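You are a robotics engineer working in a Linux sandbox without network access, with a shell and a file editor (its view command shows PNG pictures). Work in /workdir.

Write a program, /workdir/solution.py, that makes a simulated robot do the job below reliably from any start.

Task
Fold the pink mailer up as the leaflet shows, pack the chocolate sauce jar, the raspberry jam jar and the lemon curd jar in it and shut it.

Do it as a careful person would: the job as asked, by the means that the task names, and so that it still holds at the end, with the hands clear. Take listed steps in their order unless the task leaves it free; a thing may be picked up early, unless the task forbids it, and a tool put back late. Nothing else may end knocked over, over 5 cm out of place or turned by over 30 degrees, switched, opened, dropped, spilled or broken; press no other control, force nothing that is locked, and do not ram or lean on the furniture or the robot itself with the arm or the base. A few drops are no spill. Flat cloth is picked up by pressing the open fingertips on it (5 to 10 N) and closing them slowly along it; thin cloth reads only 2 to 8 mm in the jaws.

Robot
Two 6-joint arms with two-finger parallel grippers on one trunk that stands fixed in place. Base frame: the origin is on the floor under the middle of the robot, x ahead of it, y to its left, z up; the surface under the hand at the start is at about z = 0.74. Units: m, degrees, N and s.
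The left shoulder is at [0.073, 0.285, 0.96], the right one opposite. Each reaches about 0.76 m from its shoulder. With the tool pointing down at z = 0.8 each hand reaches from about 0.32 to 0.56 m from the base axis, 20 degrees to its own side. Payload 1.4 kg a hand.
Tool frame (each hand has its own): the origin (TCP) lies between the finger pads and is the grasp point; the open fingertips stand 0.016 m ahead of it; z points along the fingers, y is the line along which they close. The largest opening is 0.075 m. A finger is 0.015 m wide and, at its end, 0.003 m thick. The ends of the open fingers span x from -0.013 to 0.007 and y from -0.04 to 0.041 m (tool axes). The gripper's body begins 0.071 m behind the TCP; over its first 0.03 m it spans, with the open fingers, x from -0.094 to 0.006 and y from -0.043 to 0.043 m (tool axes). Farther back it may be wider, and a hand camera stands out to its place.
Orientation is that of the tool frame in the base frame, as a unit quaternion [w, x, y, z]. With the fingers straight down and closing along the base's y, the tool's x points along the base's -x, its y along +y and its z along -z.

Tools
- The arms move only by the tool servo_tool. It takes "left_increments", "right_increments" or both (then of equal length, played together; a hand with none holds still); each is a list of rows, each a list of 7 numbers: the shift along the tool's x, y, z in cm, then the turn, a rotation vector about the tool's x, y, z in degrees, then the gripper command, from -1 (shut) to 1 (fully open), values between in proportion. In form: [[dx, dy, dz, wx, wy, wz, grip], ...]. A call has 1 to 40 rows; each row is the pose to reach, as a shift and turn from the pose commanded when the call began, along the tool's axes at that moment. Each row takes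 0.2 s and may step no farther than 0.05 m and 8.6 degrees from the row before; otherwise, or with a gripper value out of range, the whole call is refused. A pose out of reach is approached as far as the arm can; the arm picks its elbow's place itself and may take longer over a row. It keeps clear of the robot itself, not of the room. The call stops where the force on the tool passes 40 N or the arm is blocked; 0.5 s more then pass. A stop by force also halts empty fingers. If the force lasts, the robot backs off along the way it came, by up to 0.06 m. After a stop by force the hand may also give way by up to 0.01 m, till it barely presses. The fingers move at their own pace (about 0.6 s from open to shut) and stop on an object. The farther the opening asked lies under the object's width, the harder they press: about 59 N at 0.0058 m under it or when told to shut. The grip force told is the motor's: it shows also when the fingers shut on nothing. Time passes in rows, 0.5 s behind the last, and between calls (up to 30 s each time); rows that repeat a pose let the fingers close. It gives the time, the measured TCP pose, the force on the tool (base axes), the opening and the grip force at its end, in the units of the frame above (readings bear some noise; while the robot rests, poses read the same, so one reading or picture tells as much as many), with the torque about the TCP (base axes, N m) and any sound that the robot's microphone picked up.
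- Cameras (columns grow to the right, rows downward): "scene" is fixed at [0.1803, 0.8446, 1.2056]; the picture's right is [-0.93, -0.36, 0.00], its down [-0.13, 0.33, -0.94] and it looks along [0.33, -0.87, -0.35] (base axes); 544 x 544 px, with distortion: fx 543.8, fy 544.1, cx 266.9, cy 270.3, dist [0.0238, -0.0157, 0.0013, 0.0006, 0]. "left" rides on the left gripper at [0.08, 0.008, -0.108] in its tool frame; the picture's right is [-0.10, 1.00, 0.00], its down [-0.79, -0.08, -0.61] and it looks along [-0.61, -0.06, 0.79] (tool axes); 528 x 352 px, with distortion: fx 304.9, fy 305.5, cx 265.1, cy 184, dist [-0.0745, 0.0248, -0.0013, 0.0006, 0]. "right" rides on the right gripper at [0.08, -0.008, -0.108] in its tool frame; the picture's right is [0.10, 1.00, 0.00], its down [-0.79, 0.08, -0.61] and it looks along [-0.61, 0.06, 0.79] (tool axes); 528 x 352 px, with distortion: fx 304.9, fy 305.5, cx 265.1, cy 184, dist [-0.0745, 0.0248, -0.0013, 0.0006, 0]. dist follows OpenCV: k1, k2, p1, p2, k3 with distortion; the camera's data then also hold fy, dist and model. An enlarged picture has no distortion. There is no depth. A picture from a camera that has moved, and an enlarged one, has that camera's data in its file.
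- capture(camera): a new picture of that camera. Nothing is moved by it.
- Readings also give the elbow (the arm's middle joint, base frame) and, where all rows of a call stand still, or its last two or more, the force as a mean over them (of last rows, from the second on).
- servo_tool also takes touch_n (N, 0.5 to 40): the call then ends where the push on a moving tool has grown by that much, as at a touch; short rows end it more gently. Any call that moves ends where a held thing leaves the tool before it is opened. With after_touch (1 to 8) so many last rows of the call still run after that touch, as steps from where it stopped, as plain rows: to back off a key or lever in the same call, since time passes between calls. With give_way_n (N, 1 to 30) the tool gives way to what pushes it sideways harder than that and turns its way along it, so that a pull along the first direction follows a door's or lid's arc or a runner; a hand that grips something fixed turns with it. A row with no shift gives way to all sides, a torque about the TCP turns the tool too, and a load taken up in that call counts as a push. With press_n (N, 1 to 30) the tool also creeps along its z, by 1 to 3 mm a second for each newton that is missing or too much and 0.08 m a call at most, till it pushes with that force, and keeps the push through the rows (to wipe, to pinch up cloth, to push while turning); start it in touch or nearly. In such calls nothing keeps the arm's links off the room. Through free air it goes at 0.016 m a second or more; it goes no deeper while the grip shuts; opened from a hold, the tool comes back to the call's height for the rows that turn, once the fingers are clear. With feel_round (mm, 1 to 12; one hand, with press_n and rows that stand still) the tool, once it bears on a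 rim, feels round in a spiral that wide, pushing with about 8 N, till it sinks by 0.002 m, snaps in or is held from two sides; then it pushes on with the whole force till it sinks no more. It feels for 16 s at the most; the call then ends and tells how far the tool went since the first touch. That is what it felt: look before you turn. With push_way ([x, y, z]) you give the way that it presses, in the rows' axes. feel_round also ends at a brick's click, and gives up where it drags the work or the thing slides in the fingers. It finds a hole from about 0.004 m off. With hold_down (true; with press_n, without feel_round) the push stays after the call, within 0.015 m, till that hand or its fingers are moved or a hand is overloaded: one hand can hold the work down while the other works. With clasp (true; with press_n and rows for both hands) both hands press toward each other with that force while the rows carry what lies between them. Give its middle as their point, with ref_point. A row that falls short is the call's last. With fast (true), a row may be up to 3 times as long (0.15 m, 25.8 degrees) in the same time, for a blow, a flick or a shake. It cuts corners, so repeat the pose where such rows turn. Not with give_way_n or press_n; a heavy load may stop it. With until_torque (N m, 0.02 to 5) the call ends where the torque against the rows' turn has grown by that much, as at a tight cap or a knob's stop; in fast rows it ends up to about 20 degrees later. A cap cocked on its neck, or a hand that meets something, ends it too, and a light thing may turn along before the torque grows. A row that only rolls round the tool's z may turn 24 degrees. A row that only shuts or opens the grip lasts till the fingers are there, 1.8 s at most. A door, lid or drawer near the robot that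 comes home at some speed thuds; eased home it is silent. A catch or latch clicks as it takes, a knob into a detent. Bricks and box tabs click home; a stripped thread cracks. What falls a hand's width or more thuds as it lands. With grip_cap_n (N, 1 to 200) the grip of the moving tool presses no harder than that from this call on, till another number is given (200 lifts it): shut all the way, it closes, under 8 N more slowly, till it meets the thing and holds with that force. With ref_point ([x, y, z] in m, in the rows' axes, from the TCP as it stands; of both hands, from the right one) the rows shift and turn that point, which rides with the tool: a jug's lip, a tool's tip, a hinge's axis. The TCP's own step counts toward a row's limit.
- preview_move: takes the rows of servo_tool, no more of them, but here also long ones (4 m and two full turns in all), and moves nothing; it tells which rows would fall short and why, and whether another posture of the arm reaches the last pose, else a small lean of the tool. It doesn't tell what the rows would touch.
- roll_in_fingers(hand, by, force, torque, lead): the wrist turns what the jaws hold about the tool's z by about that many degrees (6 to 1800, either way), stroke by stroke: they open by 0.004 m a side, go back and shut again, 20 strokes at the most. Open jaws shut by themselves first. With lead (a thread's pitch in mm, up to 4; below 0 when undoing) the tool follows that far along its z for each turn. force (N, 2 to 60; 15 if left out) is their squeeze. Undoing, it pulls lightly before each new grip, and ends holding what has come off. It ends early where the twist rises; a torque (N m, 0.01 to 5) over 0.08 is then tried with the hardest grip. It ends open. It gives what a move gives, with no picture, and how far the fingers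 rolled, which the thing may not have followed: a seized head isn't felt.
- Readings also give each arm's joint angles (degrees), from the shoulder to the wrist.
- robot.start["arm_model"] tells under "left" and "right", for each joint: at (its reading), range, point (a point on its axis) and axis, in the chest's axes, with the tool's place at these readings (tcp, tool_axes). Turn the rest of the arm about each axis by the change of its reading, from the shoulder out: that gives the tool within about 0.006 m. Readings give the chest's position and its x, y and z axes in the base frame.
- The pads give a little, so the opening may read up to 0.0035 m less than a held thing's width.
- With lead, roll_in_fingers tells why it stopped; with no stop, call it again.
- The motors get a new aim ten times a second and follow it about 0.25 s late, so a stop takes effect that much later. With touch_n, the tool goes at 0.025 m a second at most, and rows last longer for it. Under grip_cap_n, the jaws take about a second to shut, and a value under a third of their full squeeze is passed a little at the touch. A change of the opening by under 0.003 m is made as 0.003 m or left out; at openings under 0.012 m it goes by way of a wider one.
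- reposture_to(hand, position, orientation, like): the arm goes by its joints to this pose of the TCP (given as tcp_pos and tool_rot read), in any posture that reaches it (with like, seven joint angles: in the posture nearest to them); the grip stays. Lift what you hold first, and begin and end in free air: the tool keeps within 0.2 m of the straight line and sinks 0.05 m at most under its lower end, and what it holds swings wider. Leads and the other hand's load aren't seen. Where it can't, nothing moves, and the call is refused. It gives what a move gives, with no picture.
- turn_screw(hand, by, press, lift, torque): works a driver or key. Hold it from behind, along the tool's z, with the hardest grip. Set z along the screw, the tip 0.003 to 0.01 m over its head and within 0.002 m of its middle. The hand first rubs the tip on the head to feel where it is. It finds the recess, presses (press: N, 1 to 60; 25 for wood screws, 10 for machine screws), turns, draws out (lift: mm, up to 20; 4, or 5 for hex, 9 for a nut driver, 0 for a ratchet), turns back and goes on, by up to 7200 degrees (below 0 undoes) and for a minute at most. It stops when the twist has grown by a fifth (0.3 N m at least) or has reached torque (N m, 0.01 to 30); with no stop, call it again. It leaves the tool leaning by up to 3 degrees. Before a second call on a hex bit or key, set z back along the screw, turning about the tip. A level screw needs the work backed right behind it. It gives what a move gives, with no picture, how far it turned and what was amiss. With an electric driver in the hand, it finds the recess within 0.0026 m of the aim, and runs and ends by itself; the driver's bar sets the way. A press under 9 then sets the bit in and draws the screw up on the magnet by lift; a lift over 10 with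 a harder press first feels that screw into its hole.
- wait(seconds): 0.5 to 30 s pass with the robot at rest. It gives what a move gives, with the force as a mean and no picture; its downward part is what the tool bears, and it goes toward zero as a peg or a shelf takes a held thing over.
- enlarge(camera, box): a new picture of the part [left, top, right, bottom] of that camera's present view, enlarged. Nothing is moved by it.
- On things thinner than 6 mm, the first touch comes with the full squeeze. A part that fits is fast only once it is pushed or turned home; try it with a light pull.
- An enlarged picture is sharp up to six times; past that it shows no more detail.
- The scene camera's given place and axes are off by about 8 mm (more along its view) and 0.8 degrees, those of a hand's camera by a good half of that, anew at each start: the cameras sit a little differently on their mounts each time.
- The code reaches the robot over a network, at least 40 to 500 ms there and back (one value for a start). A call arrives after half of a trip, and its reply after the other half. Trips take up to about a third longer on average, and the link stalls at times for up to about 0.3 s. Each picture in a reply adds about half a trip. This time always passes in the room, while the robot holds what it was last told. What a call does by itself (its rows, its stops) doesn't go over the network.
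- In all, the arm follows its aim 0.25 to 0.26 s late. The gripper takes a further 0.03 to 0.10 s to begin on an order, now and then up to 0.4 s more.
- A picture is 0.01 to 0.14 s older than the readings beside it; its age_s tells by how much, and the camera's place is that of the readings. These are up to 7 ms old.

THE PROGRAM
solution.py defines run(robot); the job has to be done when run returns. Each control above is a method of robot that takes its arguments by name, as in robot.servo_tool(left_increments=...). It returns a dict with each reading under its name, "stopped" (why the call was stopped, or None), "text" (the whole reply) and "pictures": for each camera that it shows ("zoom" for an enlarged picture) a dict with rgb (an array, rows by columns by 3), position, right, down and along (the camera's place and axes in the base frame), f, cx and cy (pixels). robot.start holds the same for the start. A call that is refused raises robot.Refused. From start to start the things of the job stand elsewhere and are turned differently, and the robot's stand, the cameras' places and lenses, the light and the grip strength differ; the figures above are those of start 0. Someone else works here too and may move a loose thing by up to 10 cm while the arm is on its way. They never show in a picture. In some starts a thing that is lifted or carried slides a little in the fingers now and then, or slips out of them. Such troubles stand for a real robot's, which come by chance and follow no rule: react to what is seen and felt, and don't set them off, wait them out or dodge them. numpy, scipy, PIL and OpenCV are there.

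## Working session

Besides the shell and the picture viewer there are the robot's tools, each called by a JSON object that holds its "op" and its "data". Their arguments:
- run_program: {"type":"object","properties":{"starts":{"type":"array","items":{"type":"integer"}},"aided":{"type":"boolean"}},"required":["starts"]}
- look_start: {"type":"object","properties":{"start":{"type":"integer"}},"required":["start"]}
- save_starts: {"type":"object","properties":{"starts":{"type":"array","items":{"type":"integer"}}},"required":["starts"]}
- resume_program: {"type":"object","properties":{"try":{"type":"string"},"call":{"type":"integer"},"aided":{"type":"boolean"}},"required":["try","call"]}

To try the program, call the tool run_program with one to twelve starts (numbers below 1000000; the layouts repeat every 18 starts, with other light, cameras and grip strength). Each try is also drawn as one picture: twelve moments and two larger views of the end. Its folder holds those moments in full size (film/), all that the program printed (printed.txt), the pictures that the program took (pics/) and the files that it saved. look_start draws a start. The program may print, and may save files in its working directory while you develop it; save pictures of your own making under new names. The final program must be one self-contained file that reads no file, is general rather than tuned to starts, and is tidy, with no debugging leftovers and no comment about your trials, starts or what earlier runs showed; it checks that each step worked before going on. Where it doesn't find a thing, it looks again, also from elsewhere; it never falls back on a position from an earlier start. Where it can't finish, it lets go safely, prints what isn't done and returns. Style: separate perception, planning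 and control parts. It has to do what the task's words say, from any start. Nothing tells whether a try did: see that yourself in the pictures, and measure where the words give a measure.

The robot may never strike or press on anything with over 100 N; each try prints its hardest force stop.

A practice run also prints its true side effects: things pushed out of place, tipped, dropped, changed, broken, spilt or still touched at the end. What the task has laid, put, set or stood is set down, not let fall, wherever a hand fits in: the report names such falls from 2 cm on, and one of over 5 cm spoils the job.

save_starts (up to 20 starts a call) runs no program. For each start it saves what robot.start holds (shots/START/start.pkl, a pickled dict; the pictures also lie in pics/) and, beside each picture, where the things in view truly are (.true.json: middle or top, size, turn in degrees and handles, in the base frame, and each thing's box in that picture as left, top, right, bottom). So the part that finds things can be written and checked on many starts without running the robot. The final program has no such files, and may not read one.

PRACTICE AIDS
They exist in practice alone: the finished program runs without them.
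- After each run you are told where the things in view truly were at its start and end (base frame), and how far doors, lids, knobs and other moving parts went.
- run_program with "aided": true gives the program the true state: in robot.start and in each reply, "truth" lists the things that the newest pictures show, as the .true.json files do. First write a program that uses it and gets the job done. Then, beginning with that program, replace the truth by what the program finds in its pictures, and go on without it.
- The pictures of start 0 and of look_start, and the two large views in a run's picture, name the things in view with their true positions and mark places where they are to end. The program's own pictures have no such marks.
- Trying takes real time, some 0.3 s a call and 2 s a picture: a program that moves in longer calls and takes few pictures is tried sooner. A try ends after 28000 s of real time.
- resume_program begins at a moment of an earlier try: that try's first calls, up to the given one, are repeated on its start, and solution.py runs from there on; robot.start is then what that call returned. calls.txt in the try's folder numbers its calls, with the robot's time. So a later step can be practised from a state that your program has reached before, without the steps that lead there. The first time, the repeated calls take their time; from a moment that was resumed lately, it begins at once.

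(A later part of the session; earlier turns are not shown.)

```bash
cd /workdir && wc -l dev/*.py && cat solution.py
```

```text
   56 dev/coll.py
   83 dev/harness.py
   39 dev/kin.py
  123 dev/lib0.py
   54 dev/lib1.py
   11 dev/mont.py
  214 dev/old_s4_v1.py
  330 dev/s1_geom.py
  253 dev/s2_see.py
  140 dev/s3_ctl.py
  241 dev/s4_job.py
  139 dev/see.py
 1683 total
import sys; sys.path.insert(0,'/workdir/dev')
from harness import *
@guarded
def run(robot):
    job=begin(robot,'031_start9',128,True)
    job.fold_front(RIGHT); checkpoint(job,'front')
    job.start_back(RIGHT); job.observe(RIGHT); checkpoint(job,'back started')
    job.hold(LEFT,(-70,-8),15,30,0,56); 
    job.raise_back(RIGHT,100); job.withdraw(LEFT,90); job.observe(RIGHT); checkpoint(job,'back 100')
    job.hold(LEFT,(-200,0),20,30,0,70,20); job.raise_back(RIGHT,150); job.withdraw(LEFT,90); job.observe(RIGHT); checkpoint(job,'back 150')
```

```bash
cd /workdir && cat dev/s1_geom.py
```

```text
"""Fold a roll-end mailer, pack three jars in it and shut it.

Lengths are in mm and angles in degrees. The mailer's frame lies on the table under the middle of its
base: X to its right, Y toward its lid, Z up. Strokes are written for the left side (side = -1) and
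mirrored for the right one (side = +1).
"""
import cv2
import numpy as np
from scipy.optimize import least_squares
from scipy.spatial.transform import Rotation

# ----------------------------------------------------------------------------------------------
# Geometry
# ----------------------------------------------------------------------------------------------
UP = np.array([0., 0., 1.])
LEFT, RIGHT = -1, 1
TABLE = 740.0


def turn(vector):
    return Rotation.from_rotvec(np.array(vector, float), degrees=True).as_matrix()


def turn_of(matrix):
    return Rotation.from_matrix(matrix).as_rotvec(degrees=True)


def frame(rotation=np.eye(3), position=(0, 0, 0)):
    pose = np.eye(4)
    pose[:3, :3], pose[:3, 3] = rotation, position
    return pose


def inverse(pose):
    return frame(pose[:3, :3].T, -pose[:3, :3].T @ pose[:3, 3])


def apply(pose, points):
    return np.asarray(points, float) @ pose[:3, :3].T + pose[:3, 3]


def nudge(pose, x):
    """The pose shifted by x[:3] and turned by x[3:6] in its own axes."""
    return pose @ frame(turn(x[3:6]), x[:3])


def difference(a, b):
    d = inverse(a) @ b
    return np.r_[d[:3, 3], turn_of(d[:3, :3])]


def between(a, b, share):
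    return nudge(a, difference(a, b) * share)


def shifted(pose, shift):
    return frame(pose[:3, :3], pose[:3, 3] + shift)


def on_table(x, y, yaw):
    return frame(turn(UP * yaw), (x, y, TABLE))


def polar(angle):
    return np.array([np.cos(np.radians(angle)), np.sin(np.radians(angle))])


def norm(v):
    return np.linalg.norm(v, axis=-1)


# ----------------------------------------------------------------------------------------------
# Model of the arms
# ----------------------------------------------------------------------------------------------
UPPER_ARM, FOREARM, ELBOW_KINK, WRIST, HAND, FINGER_OFFSET = 264.1, 252.1, np.radians(13.74), 74.0, 166.3, 44.0
JOINT_LOW = np.array([-148, -88, 2, -88, 2, -118.])
JOINT_HIGH = np.array([148, 118, 175, 88, 178, 118.])
STIFFNESS = np.radians([80, 80, 80, 10, 10, 10.])       # N m per degree of the servos
FLEX = np.array([.04, .04, .04, .9, .9, .9])             # degrees per N m that the motors do not see
OPENING = 75.0
TIP = np.array([0, 0, 16.])
FINGER = np.array([(5, 0, 16), (5, 2.4, 16), (-4, 0, 16), (-4, 2.4, 16), (5, 7, -11), (5, 22.4, -48), (5, 22.4, -71),
                   (5, 2.5, -71), (-15, 0, 4), (-45, 1.5, -27), (-94, 2.5, -57), (-94, 20, -57), (-94, 20, -71)])
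FINGER_EDGES = np.concatenate([np.linspace(a, b, 28) for a, b in (
    ((5, 0, 16), (5, 0, -38)), ((5, 2.4, 16), (5, 7, -11)), ((5, 7, -11), (5, 18, -38)),
    ((-4, 0, 16), (-45, 1.5, -27)), ((-4, 2.4, 16), (-45, 9, -27)))])
FINGER_SILHOUETTE = [[(5, 59.86, -48), (5, 44.54, -11.43), (4.75, 39.88, 16), (4, 37.5, 16)],
                     [(-4, 37.5, 18.5), (-15, 36.86, 4.14), (-45, 39.04, -27)]]


def arm_base(side):
    return np.array([60.2, -300. * side, 960.])


def joints_for(side, pose):
    """Joint angles that put the tool at the pose, and the reach that is left over."""
    x, z = pose[:3, 0], pose[:3, 2]
    wrist = pose[:3, 3] - HAND * z - FINGER_OFFSET * x - arm_base(side)
    azimuth = np.arctan2(wrist[1], wrist[0])
    out = np.array([np.cos(azimuth), np.sin(azimuth), 0])
    pitch = np.arctan2(z @ out, z[2]) % (2 * np.pi)
    a, b = wrist @ out - 20 - WRIST * np.sin(pitch), wrist[2] - WRIST * np.cos(pitch)
    bend = np.arccos(np.clip((a * a + b * b - UPPER_ARM ** 2 - FOREARM ** 2) / (2 * UPPER_ARM * FOREARM), -1, 1))
    shoulder = np.arctan2(a, b) - np.arctan2(FOREARM * np.sin(bend), UPPER_ARM + FOREARM * np.cos(bend))
    elbow = bend + ELBOW_KINK
    x0 = np.cos(pitch) * out - np.sin(pitch) * UP
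    swing = np.arccos(np.clip(z[0] * out[1] - z[1] * out[0], -1, 1))
    roll = np.arctan2(np.cross(x, x0) @ z, x0 @ x)
    angles = np.degrees([-azimuth, shoulder, elbow, pitch - shoulder - elbow, swing, roll])
    return angles, UPPER_ARM + FOREARM - np.hypot(a, b)


def arm_chain(side, angles):
    """Tool pose, and a point and the direction of each joint's axis."""
    a, b, c, d, e, f = np.radians(angles)
    out, across = np.array([np.cos(a), -np.sin(a), 0]), np.array([np.sin(a), np.cos(a), 0])

    def way(pitch):
        return np.sin(pitch) * out + np.cos(pitch) * UP
    links = [arm_base(side), 20 * out, UPPER_ARM * way(b), FOREARM * way(b + c - ELBOW_KINK), WRIST * way(b + c + d), np.zeros(3)]
    points = np.cumsum(links, axis=0)
    x0, z = way(b + c + d + np.pi / 2), np.sin(e) * way(b + c + d) - np.cos(e) * across
    x = np.cos(f) * x0 + np.sin(f) * np.cross(x0, z)
    pose = frame(np.c_[x, np.cross(z, x), z], points[5] + HAND * z + FINGER_OFFSET * x)
    return pose, points, np.array([-UP, across, across, across, -x0, -z])


def joint_torques(points, axes, at, force):
    return (axes * np.cross((at - points) / 1000, force)).sum(1)


def gravity_torques(side, angles):
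    pose, p, axes = arm_chain(side, angles)
    masses = [(1.3, (p[1] + p[2]) / 2), (1.0, (p[2] + p[3]) / 2), (.45, (p[3] + p[4]) / 2),
              (.35, p[4] + 20 * pose[:3, 2]), (.65, p[4] + pose[:3, :3] @ (10, 0, 75))]
    return sum(joint_torques(p, axes, at, -9.81 * mass * UP) * (np.arange(6) <= k + 1) for k, (mass, at) in enumerate(masses))


def comfort(side, pose):
    """How far the pose keeps from the arm's limits; below 0 it is out of reach."""
    angles, slack = joints_for(side, pose)
    return min(slack / 3, (angles - JOINT_LOW).min(), (JOINT_HIGH - angles).min())


def hand_rotation(head, pitch=0, roll=0):
    """head: where the hand's camera looks, from X; pitch points the fingers that way, roll to the left of it."""
    return turn(UP * head) @ turn((roll, 0, 0)) @ turn((0, -pitch, 0)) @ np.diag([-1., 1, -1])


class Goal:
    """A true tool pose, an opening (None: as it is) and a force that the tool's point `at` is to exert there."""

    def __init__(self, pose, jaw=None, force=(0, 0, 0), at=TIP):
        self.pose, self.jaw, self.force, self.at = pose, jaw, np.array(force, float), np.array(at, float)


def finger_tip(which, opening):
    return np.array([0, which * opening / 2, 16])


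# ----------------------------------------------------------------------------------------------
# Model of the mailer
# ----------------------------------------------------------------------------------------------
CARD = 3.0


def blank_panels():
    """name -> (parent, hinge point, hinge direction, cut lines, outline), all in the flat blank."""
    def mirrored(points):
        return [(-x, y) for x, y in points]

    def flipped(points):
        return [(x, -y) for x, y in points]

    def strip(x, y0, y1):
        return [(x, y0), (x, y1), (-x, y1), (-x, y0)]
    notch = [(11 * c, -119.3 + 11 * s) for c, s in polar(np.linspace(0, 180, 7)).T]
    lip = [(100, -119.3), *notch, (-100, -119.3)]
    tuck = [(86.6, 229.3), (86.7, 262), (85, 269.6), (80.5, 276.5), (73.2, 281.5), (65.5, 283.2)]
    tuck += mirrored(tuck)[::-1]
    slot = [(93.9, 17.5), (93.9, 41.5), (99, 41.5), (99, 17.5), (93.9, 17.5)]
    slots = [slot, mirrored(slot), flipped(slot), flipped(mirrored(slot))]
    ear = [(100, -116.5), (126, -115), (151.3, -101), (151.3, -63.2), (147.7, -59.6), (100, -59.6)]
    outer = [(103.3, 56.2), (108.5, 57.6), (166.3, 57.6)]
    top = [(166.3, 53.6), (173, 53.3)]
    inner = [(173, 53.3), (233, 50.4), (233, 40.8), (236, 38.3), (236, 20.6), (233, 18.4)]
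    inner += flipped(inner)[::-1]
    wing = [(92.1, 121.7), (100.5, 122.7), (108.6, 126.1), (118.2, 132.8), (128, 142.7), (138.6, 157), (145, 167.2),
            (145, 201.8), (92.1, 221)]
    panels = {'base': (None, (0, 0), (1, 0), slots, strip(103.3, -56.5, 56.5)),
              'front': ('base', (0, -56.5), (-1, 0), [lip], [(100, -56.5), *lip, (-100, -56.5)]),
              'back': ('base', (0, 56.5), (1, 0), [], strip(100, 56.5, 119.4)),
              'lid': ('back', (0, 119.4), (1, 0), [], strip(92.1, 119.4, 229.3)),
              'tuck': ('lid', (0, 229.3), (1, 0), [tuck], tuck)}
    for side in (LEFT, RIGHT):
        sided = mirrored if side == LEFT else list
        for name, parent, x, cuts, outline in (
                ('front ear', 'front', 100, [ear], ear),
                ('back ear', 'back', 100, [flipped(ear)], flipped(ear)),
                ('outer wall', 'base', 103.3, [outer, flipped(outer)], outer + flipped(outer)[::-1]),
                ('wall top', part(side, 'outer wall'), 166.3, [top, flipped(top)], top + flipped(top)[::-1]),
                ('inner wall', part(side, 'wall top'), 173, [inner], inner),
                ('wing', 'lid', 92.1, [wing], wing)):
            panels[part(side, name)] = (parent, (side * x, 0), (0, -side), [sided(c) for c in cuts], sided(outline))
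    return panels


def part(side, name=''):
    return ('left ' if side == LEFT else 'right ') + name


PANELS = blank_panels()
NAMES = list(PANELS)
MAP_ORIGIN = np.array([250, 130])


def panel_map():
    """Half-millimetre raster of the flat blank that holds each panel's number."""
    numbers = np.full((860, 1000), -1, np.int32)
    shapes = [(PANELS[name][4], k) for k, name in enumerate(NAMES)] + [(slot, -1) for slot in PANELS['base'][3]]
    for outline, number in shapes:
        cv2.fillPoly(numbers, [np.round((np.array(outline) + MAP_ORIGIN) * 2).astype(np.int32)], number)
    return numbers


PANEL_MAP = panel_map()


def panel_at(xy):
    cell = np.clip(np.round((xy + MAP_ORIGIN) * 2).astype(int), 0, np.array(PANEL_MAP.shape[::-1]) - 1)
    return PANEL_MAP[cell[..., 1], cell[..., 0]]


def rim_samples():
    """Points along all cut edges: panel number, place, direction of the edge, outward direction."""
    rows = []
    for number, name in enumerate(NAMES):
        for cut in PANELS[name][3]:
            for a, b in zip(np.array(cut[:-1], float), np.array(cut[1:], float)):
                length = norm(b - a)
                along = (b - a) / length
                out = np.array([along[1], -along[0]])
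                if panel_at((a + b) / 2 + 1.2 * out) == number:
                    out = -out
                count = round(length / 3) if length > 4 else 0
                rows += [(number, *(a + (b - a) * (k + .5) / count), 0, *along, 0, *out, 0) for k in range(count)]
    rows = np.array(rows)
    return rows[:, 0].astype(int), rows[:, 1:4], rows[:, 4:7], rows[:, 7:10]


def face_samples(step):
    grid = np.stack(np.meshgrid(np.arange(-240, 241, step), np.arange(-115, 290, step), [0.]), -1).reshape(-1, 3)
    numbers = panel_at(grid[:, :2])
    return numbers[numbers >= 0], grid[numbers >= 0]


RIM_PANEL, RIM_POINT, RIM_ALONG, RIM_OUT = rim_samples()
FACE_PANEL, FACE_POINT = face_samples(12)


def panel_frames(angles):
    """For each panel, the pose that takes it from the flat blank to its place in the mailer's frame."""
    frames = {'base': frame(position=UP * CARD / 2)}
    for name in NAMES[1:]:
        parent, point, axis = PANELS[name][:3]
        rotation, point = turn(np.array([*axis, 0.]) * angles.get(name, 0.)), np.array([*point, 0.])
        frames[name] = frames[parent] @ frame(rotation, point - rotation @ point)
    return np.array([frames[name] for name in NAMES])


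def placed(frames, numbers, points):
    return np.einsum('nij,nj->ni', frames[numbers, :3, :3], points) + frames[numbers, :3, 3]


def in_sight(frames, eye, points, numbers):
    """Which points are not hidden from the eye by a panel other than their own."""
    eyes = np.einsum('pji,pj->pi', frames[:, :3, :3], eye - frames[:, :3, 3])[:, None]
    local = np.einsum('pji,pnj->pni', frames[:, :3, :3], points[None] - frames[:, None, :3, 3])
    crosses = local[..., 2] * eyes[..., 2] < 0
    share = eyes[..., 2] / np.where(crosses, eyes[..., 2] - local[..., 2], 1)
    hit = panel_at(eyes[..., :2] + (local[..., :2] - eyes[..., :2]) * share[..., None])
    each = np.arange(len(frames))[:, None]
    return ~(crosses & (hit == each) & (each != numbers)).any(0)


class Mailer:
    """What is believed about the mailer: where it lies and how far each crease is folded."""
    tilt = np.eye(4)

    def __init__(self, place, angles=(), tilt=np.eye(4)):
        self.place, self.tilt = np.array(place, float), tilt
        self.angles = dict(dict.fromkeys(NAMES[1:], 0.), **dict(angles))

    @property
    def pose(self):
        return on_table(*self.place) @ self.tilt

    def but(self, angles):
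        return Mailer(self.place, {**self.angles, **angles}, self.tilt)

    def tipped(self, pivot, rotation):
        rotation = turn(rotation)
        return Mailer(self.place, self.angles, frame(rotation, pivot - rotation @ pivot))

    def point(self, name, flat):
        """Where a point of a panel is in the mailer's frame."""
        return apply(panel_frames(self.angles)[NAMES.index(name)], flat)

    def hand(self, side, point, head, pitch=0, roll=0, at=TIP):
        """Tool pose that puts the tool's point `at` on a point, all as written for the left side."""
        if side == RIGHT:
            point, head, roll, at = np.multiply(point, (-1, 1, 1)), 180 - head, -roll, np.multiply(at, (1, -1, 1))
        rotation = hand_rotation(head, pitch, roll)
        return self.pose @ frame(rotation, point - rotation @ at)

    def against(self, side, name, flat, head, pitch=0, roll=0, force=0, jaw=0, at=TIP):
        """Goal at which the fingers, with their point `at` by a panel's point, bear on its outer face."""
        number = NAMES.index(part(side, name) if part(side, name) in NAMES else name)
        panel = self.pose @ panel_frames(self.angles)[number]
        pose = self.hand(side, self.local(side, apply(panel, (-side * flat[0], flat[1], 0))), head, pitch, roll, at)
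        fingers = np.concatenate([(FINGER_EDGES + (0, jaw / 2, 0)) * (1, which, 1) for which in (1, -1) if which * at[1] * side <= 0])
        points = apply(inverse(panel) @ pose, fingers)
        depth = points[panel_at(points[:, :2]) == number, 2].max(initial=0) + CARD / 2
        return Goal(shifted(pose, -depth * panel[:3, 2]), jaw, force * panel[:3, 2], np.multiply(at, (1, -side, 1)))

    def vector(self, side, vector):
        return self.pose[:3, :3] @ np.multiply(vector, (-side, 1, 1))

    def local(self, side, point):
        return apply(inverse(self.pose), point) * (-side, 1, 1)
```

```bash
cd /workdir && cat dev/s3_ctl.py && cat dev/harness.py
```

```text
from s2_see import *

# ----------------------------------------------------------------------------------------------
# Control
# ----------------------------------------------------------------------------------------------
TRIM_LIMIT = np.array([3, 3, 3, 8, 8, 8.])


class Trouble(Exception):
    """A step did not go as it should."""


def as_goals(path):
    return [goal if isinstance(goal, Goal) else Goal(goal) for goal in (path if isinstance(path, list) else [path])]


class Arm:
    """One soft arm: turns true poses and forces into commands, and readings into true poses."""

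    def __init__(self, side, start):
        self.side, self.name = side, part(side).strip()
        self.offset, self.trim = np.zeros(6), np.zeros(6)
        self.read(start)
        self.command, self.jaw, self.goal = self.reading, OPENING, Goal(self.reading)
        self.mount = self.nominal_mount = inverse(self.reading) @ camera_pose(start['pictures'][self.name])

    def read(self, reply):
        w, x, y, z = reply[self.name + '_tool_rot']
        self.reading = frame(Rotation.from_quat([x, y, z, w]).as_matrix(), np.array(reply[self.name + '_tcp_pos']) * 1000)
        self.opening = reply[self.name + '_gripper_width'] * 1000
        self.load = np.array(reply[self.name + '_contact_force'])
        self.moment = np.array(reply[self.name + '_moment'])

    @property
    def angles(self):
        read, asked = joints_for(self.side, self.reading)[0], joints_for(self.side, self.command)[0]
        return read + self.offset + FLEX * (gravity_torques(self.side, read) - STIFFNESS * (asked - read))

    @property
    def pose(self):
        return arm_chain(self.side, self.angles)[0]

    def miss(self, at=TIP):
        """From the tool's point to where the goal wants it."""
        return apply(self.goal.pose, at) - apply(self.pose, at)

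    def aim(self, goal):
        angles = joints_for(self.side, goal.pose)[0]
        torque = joint_torques(*arm_chain(self.side, angles)[1:], apply(goal.pose, goal.at), goal.force)
        sag = FLEX * (gravity_torques(self.side, angles) - torque)
        return arm_chain(self.side, np.clip(angles - self.offset - sag + torque / STIFFNESS + self.trim, JOINT_LOW, JOINT_HIGH))[0]

    def learn(self, gain=1.):
        """Integral action: lean further toward the goal by what is still missing."""
        missing = joints_for(self.side, self.goal.pose)[0] - self.angles
        self.trim = np.clip(self.trim + gain * missing, -TRIM_LIMIT, TRIM_LIMIT)


class Rig:
    """Both arms and their cameras."""

    def __init__(self, robot):
        self.robot = robot
        self.arms = {side: Arm(side, robot.start) for side in (LEFT, RIGHT)}

    def move(self, paths, step=30, swing=7, hold=0, **options):
        """Take each hand through its goals, together, in rows of `step` mm and `swing` degrees."""
        paths = {side: as_goals(path) for side, path in paths.items()}
        rows = {side: [(self.arms[side].command, self.arms[side].jaw)] for side in paths}
        for k in range(max(map(len, paths.values()))):
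            goals = {side: path[min(k, len(path) - 1)] for side, path in paths.items()}
            legs = {side: (rows[side][-1], self.arms[side].aim(goal)) for side, goal in goals.items()}
            spans = np.array([difference(begin, end) for (begin, _), end in legs.values()])
            count = int(np.ceil(max(norm(spans[:, :3]).max() / step, norm(spans[:, 3:]).max() / swing, .5)))
            for side, ((begin, jaw), end) in legs.items():
                rows[side] += [(between(begin, end, (i + 1) / count), jaw if goals[side].jaw is None else goals[side].jaw)
                               for i in range(count)]
                self.arms[side].goal = goals[side]
        rows = {side: r[1:] + r[-1:] * hold for side, r in rows.items()}
        for k in range(0, max(map(len, rows.values())), 40):
            self.play({side: r[k:k + 40] for side, r in rows.items()}, options)

    def play(self, rows, options):
        increments = {self.arms[side].name + '_increments':
                      [[*map(float, difference(self.arms[side].command, pose) / (10, 10, 10, 1, 1, 1)),
                        float(np.clip(2 * jaw / OPENING - 1, -1, 1))] for pose, jaw in r] for side, r in rows.items()}
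        reply = self.robot.servo_tool(**increments, **options)
        whole = not reply['stopped']
        for side, arm in self.arms.items():
            arm.read(reply)
            if side in rows:
                arm.command, arm.jaw = rows[side][-1]
            short = side in rows and any(line.startswith(arm.name + ' hand out of reach') and f'row {len(rows[side])}:' in line
                                         for line in reply['text'].splitlines())
            if short or (reply['stopped'] and (side in rows or 'force' in reply['stopped'])):
                arm.command, whole = arm.reading, False
        if not whole:
            raise Trouble(reply['stopped'] or 'a pose was out of reach')

    def settle(self, sides, within=1.2, tries=3):
        """Work off what the joints' friction left of the way to the goals."""
        for _ in range(tries):
            late = [side for side in sides if norm(self.arms[side].miss()) > within]
            if not late:
                break
            for side in late:
                self.arms[side].learn(.9)
            self.move({side: self.arms[side].goal for side in late}, hold=1)

    def reach(self, paths, within=1.2, **options):
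        for side in paths:
            self.arms[side].trim = np.zeros(6)
        self.move(paths, hold=1, **options)
        self.settle(list(paths), within)

    def follow(self, side, goals, gain=.7, **options):
        """Go through goals one by one against a load, leaning into it as far as it takes."""
        for goal in as_goals(goals):
            self.arms[side].learn(gain)
            self.move({side: goal}, **options)

    def grip(self, side, jaw, squeeze=200):
        goal = self.arms[side].goal
        self.move({side: Goal(goal.pose, jaw, goal.force, goal.at)}, grip_cap_n=squeeze)

    def travel(self, paths, height=0):
        """Go by the joints to each path's first goal, no lower on the way than `height` over the table, and on."""
        routes = {}
        for side, path in paths.items():
            arm, goals = self.arms[side], as_goals(path)
            arm.trim = np.zeros(6)
            way = [arm_chain(side, q)[0] for q in np.linspace(arm.angles, joints_for(side, goals[0].pose)[0], 7)]
            way = [shifted(pose, UP * max(0, TABLE + height - apply(pose, TIP)[2])) for pose in way]
            routes[side] = [Goal(way[0])] * bool(height) + [Goal(pose, goals[0].jaw) for pose in way[1:]] + goals
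        self.move(routes, step=45, swing=8)

    def look(self, side):
        arm = self.arms[side]
        picture = self.robot.capture(camera=arm.name)['pictures'][arm.name]
        return View(picture, arm.pose @ arm.mount, arm.mount, arm.opening)
"""Development only: counts calls, logs the truth, saves checkpoints."""
import pickle, os, re, time, traceback, sys
from s4_job import *
import s4_job
np.set_printoptions(precision=1, suppress=True, linewidth=170)
_log=None
def log(*a):
    global _log
    if _log is None: _log=open('log.txt','w',buffering=1)
    print(*a,file=_log)
SHORT={'front wall':'front','back wall':'back','lid':'lid','tuck flap':'tuck','lid wing':'wing'}
def canon_name(n):
    n=n.replace('pink mailer ','').replace('lid wing','wing')
    return {'front wall':'front','back wall':'back','tuck flap':'tuck'}.get(n,n)
def abbr(n): return ''.join(w[:1] if w!='wing' else 'W' for w in n.split()) if ' ' in n else n
class Spy:
    def __init__(s,robot,n=0):
        s.r=robot; s.start=robot.start; s.Refused=robot.Refused; s.n=n; s.truth={}; s.ang={}; s.job=None; s.verbose=0; s.shots=[]; s.last=robot.start; s.see(robot.start)
    def see(s,r):
        for t in r.get('truth',[]):
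            s.truth[t['name']]=t
            if 'now' in t and t['name'].startswith('pink'): s.ang[canon_name(t['name'])]=t['now']
    def __getattr__(s,name):
        if name.startswith('__'): raise AttributeError(name)
        f=getattr(s.r,name)
        def call(**k):
            r=f(**k); s.n+=1; s.see(r)
            if 'time' in r: s.last=r
            if r.get('stopped'): log(f'#{s.n} STOP',r['stopped'][:200])
            for l in r['text'].split('\n'):
                if not any(l.startswith(x) for x in('time','left_','right_','chest','left joints','right joints','stops so','stopped','new picture','picture')) and name!='capture' and name!='enlarge': log(f'#{s.n}  >',l.replace('out of reach, approached as far as the arm can','OOR')[:170])
            return r
        return call
    def true_mailer(s):
        m=s.truth['pink mailer']; return Mailer((m['centre'][0]*1000,m['centre'][1]*1000,m['yaw']),{k:v for k,v in s.ang.items() if k in NAMES})
    def state(s):
        if 'pink mailer' not in s.truth: return ''
        m=s.truth['pink mailer']
        return '(%.0f %.0f %.0f%s) '%(m['centre'][0]*1000,m['centre'][1]*1000,m['yaw'],' tilt%.0f'%m['tilt'] if m.get('tilt',0)>1.5 else '')+' '.join('%s:%.0f'%(abbr(k),v) for k,v in s.ang.items() if abs(v)>1.5)
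def rep(job,side,tag='',at=TIP):
    a=job.rig.arms[side]; s=job.rig.robot; m=job.mailer; at=np.multiply(at,(1,-side,1))
    f=m.pose[:3,:3].T@a.load*(-side,1,1)
    log(f'#{s.n}',tag,a.name[0],np.round(m.local(side,apply(a.pose,at))).astype(int),'miss',np.round(m.pose[:3,:3].T@a.miss(at)*(-side,1,1)).astype(int),'w%.0f/%.0f'%(a.opening,s.last[a.name+'_grasp_force']),'F',np.round(f).astype(int),s.state())
def checkpoint(job,tag=''):
    s=job.rig.robot; job.rig.robot=None
    pickle.dump((job,s.truth,s.ang),open(f'ck_{s.n}.pkl','wb')); job.rig.robot=s
    m=job.mailer
    log(f'== CK {s.n} {tag} t={s.last.get("time")}',s.state())
    if m is not None: log('   believed',m.place,' '.join('%s:%.0f'%(abbr(k),v) for k,v in m.angles.items() if abs(v)>1.5))
def cheat(job):
    t=job.rig.robot.true_mailer(); job.mailer=Mailer(t.place+(4.5,.4,0),{**job.mailer.angles,**t.angles})
def jar_true(job,key):
    return [np.array(t['centre'][:2])*1000+(4.5,.4) for n,t in job.rig.robot.truth.items() if key in n and 'goal' not in n][0]
def begin(robot,run=None,call=0,cheating=False):
    if cheating: s4_job.cheat=cheat
    spy=Spy(robot,call)
    if run is None: job=Job(spy)
    else:
        job,truth,ang=pickle.load(open(f'/workdir/runs/{run}/ck_{call}.pkl','rb')); job.rig.robot=spy
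        spy.truth={**truth,**spy.truth}; spy.ang={**ang,**spy.ang}
    spy.job=job
    look=Rig.look
    def spied(rig,side):
        v=look(rig,side); a=rig.arms[side]
        spy.shots.append(dict(n=spy.n,side=side,pic={k:getattr(v,k) for k in('rgb','focal','centre','distortion')},camera=v.camera,mount=a.mount,opening=a.opening,
            other=rig.arms[-side].pose,place=None if job.mailer is None else job.mailer.place,angles=None if job.mailer is None else dict(job.mailer.angles),truth=dict(spy.truth),ang=dict(spy.ang)))
        pickle.dump(spy.shots,open('shots.pkl','wb')); return v
    Rig.look=spied
    s4_job.note=log; s4_job.rep=rep; s4_job.checkpoint=checkpoint
    return job
def zoom(job,centre=(0,0,50),half=190):
    """enlarged scene picture around a point of the mailer"""
    s=job.rig.robot; p=job.scene; d=apply(job.mailer.pose,centre)/1000-np.array(p['position']); z=d@p['along']
    u,v,h=p['cx']+p['f']*(d@p['right'])/z,p['cy']+p['f']*(d@p['down'])/z,p['f']*half/1000/z
    s.enlarge(camera='scene',box=[int(max(0,u-h)),int(max(0,v-h)),int(min(543,u+h)),int(min(543,v+h))])
def load_view(s):
    p=s['pic']; return View(dict(rgb=p['rgb'],f=p['focal'][0],fy=p['focal'][1],cx=p['centre'][0],cy=p['centre'][1],dist=p['distortion']),s['camera'],s['mount'],s['opening'])

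def guarded(f):
    def run(robot):
        try: f(robot)
        except Exception as e: log('FAILED',traceback.format_exc()[-420:])
    return run
```

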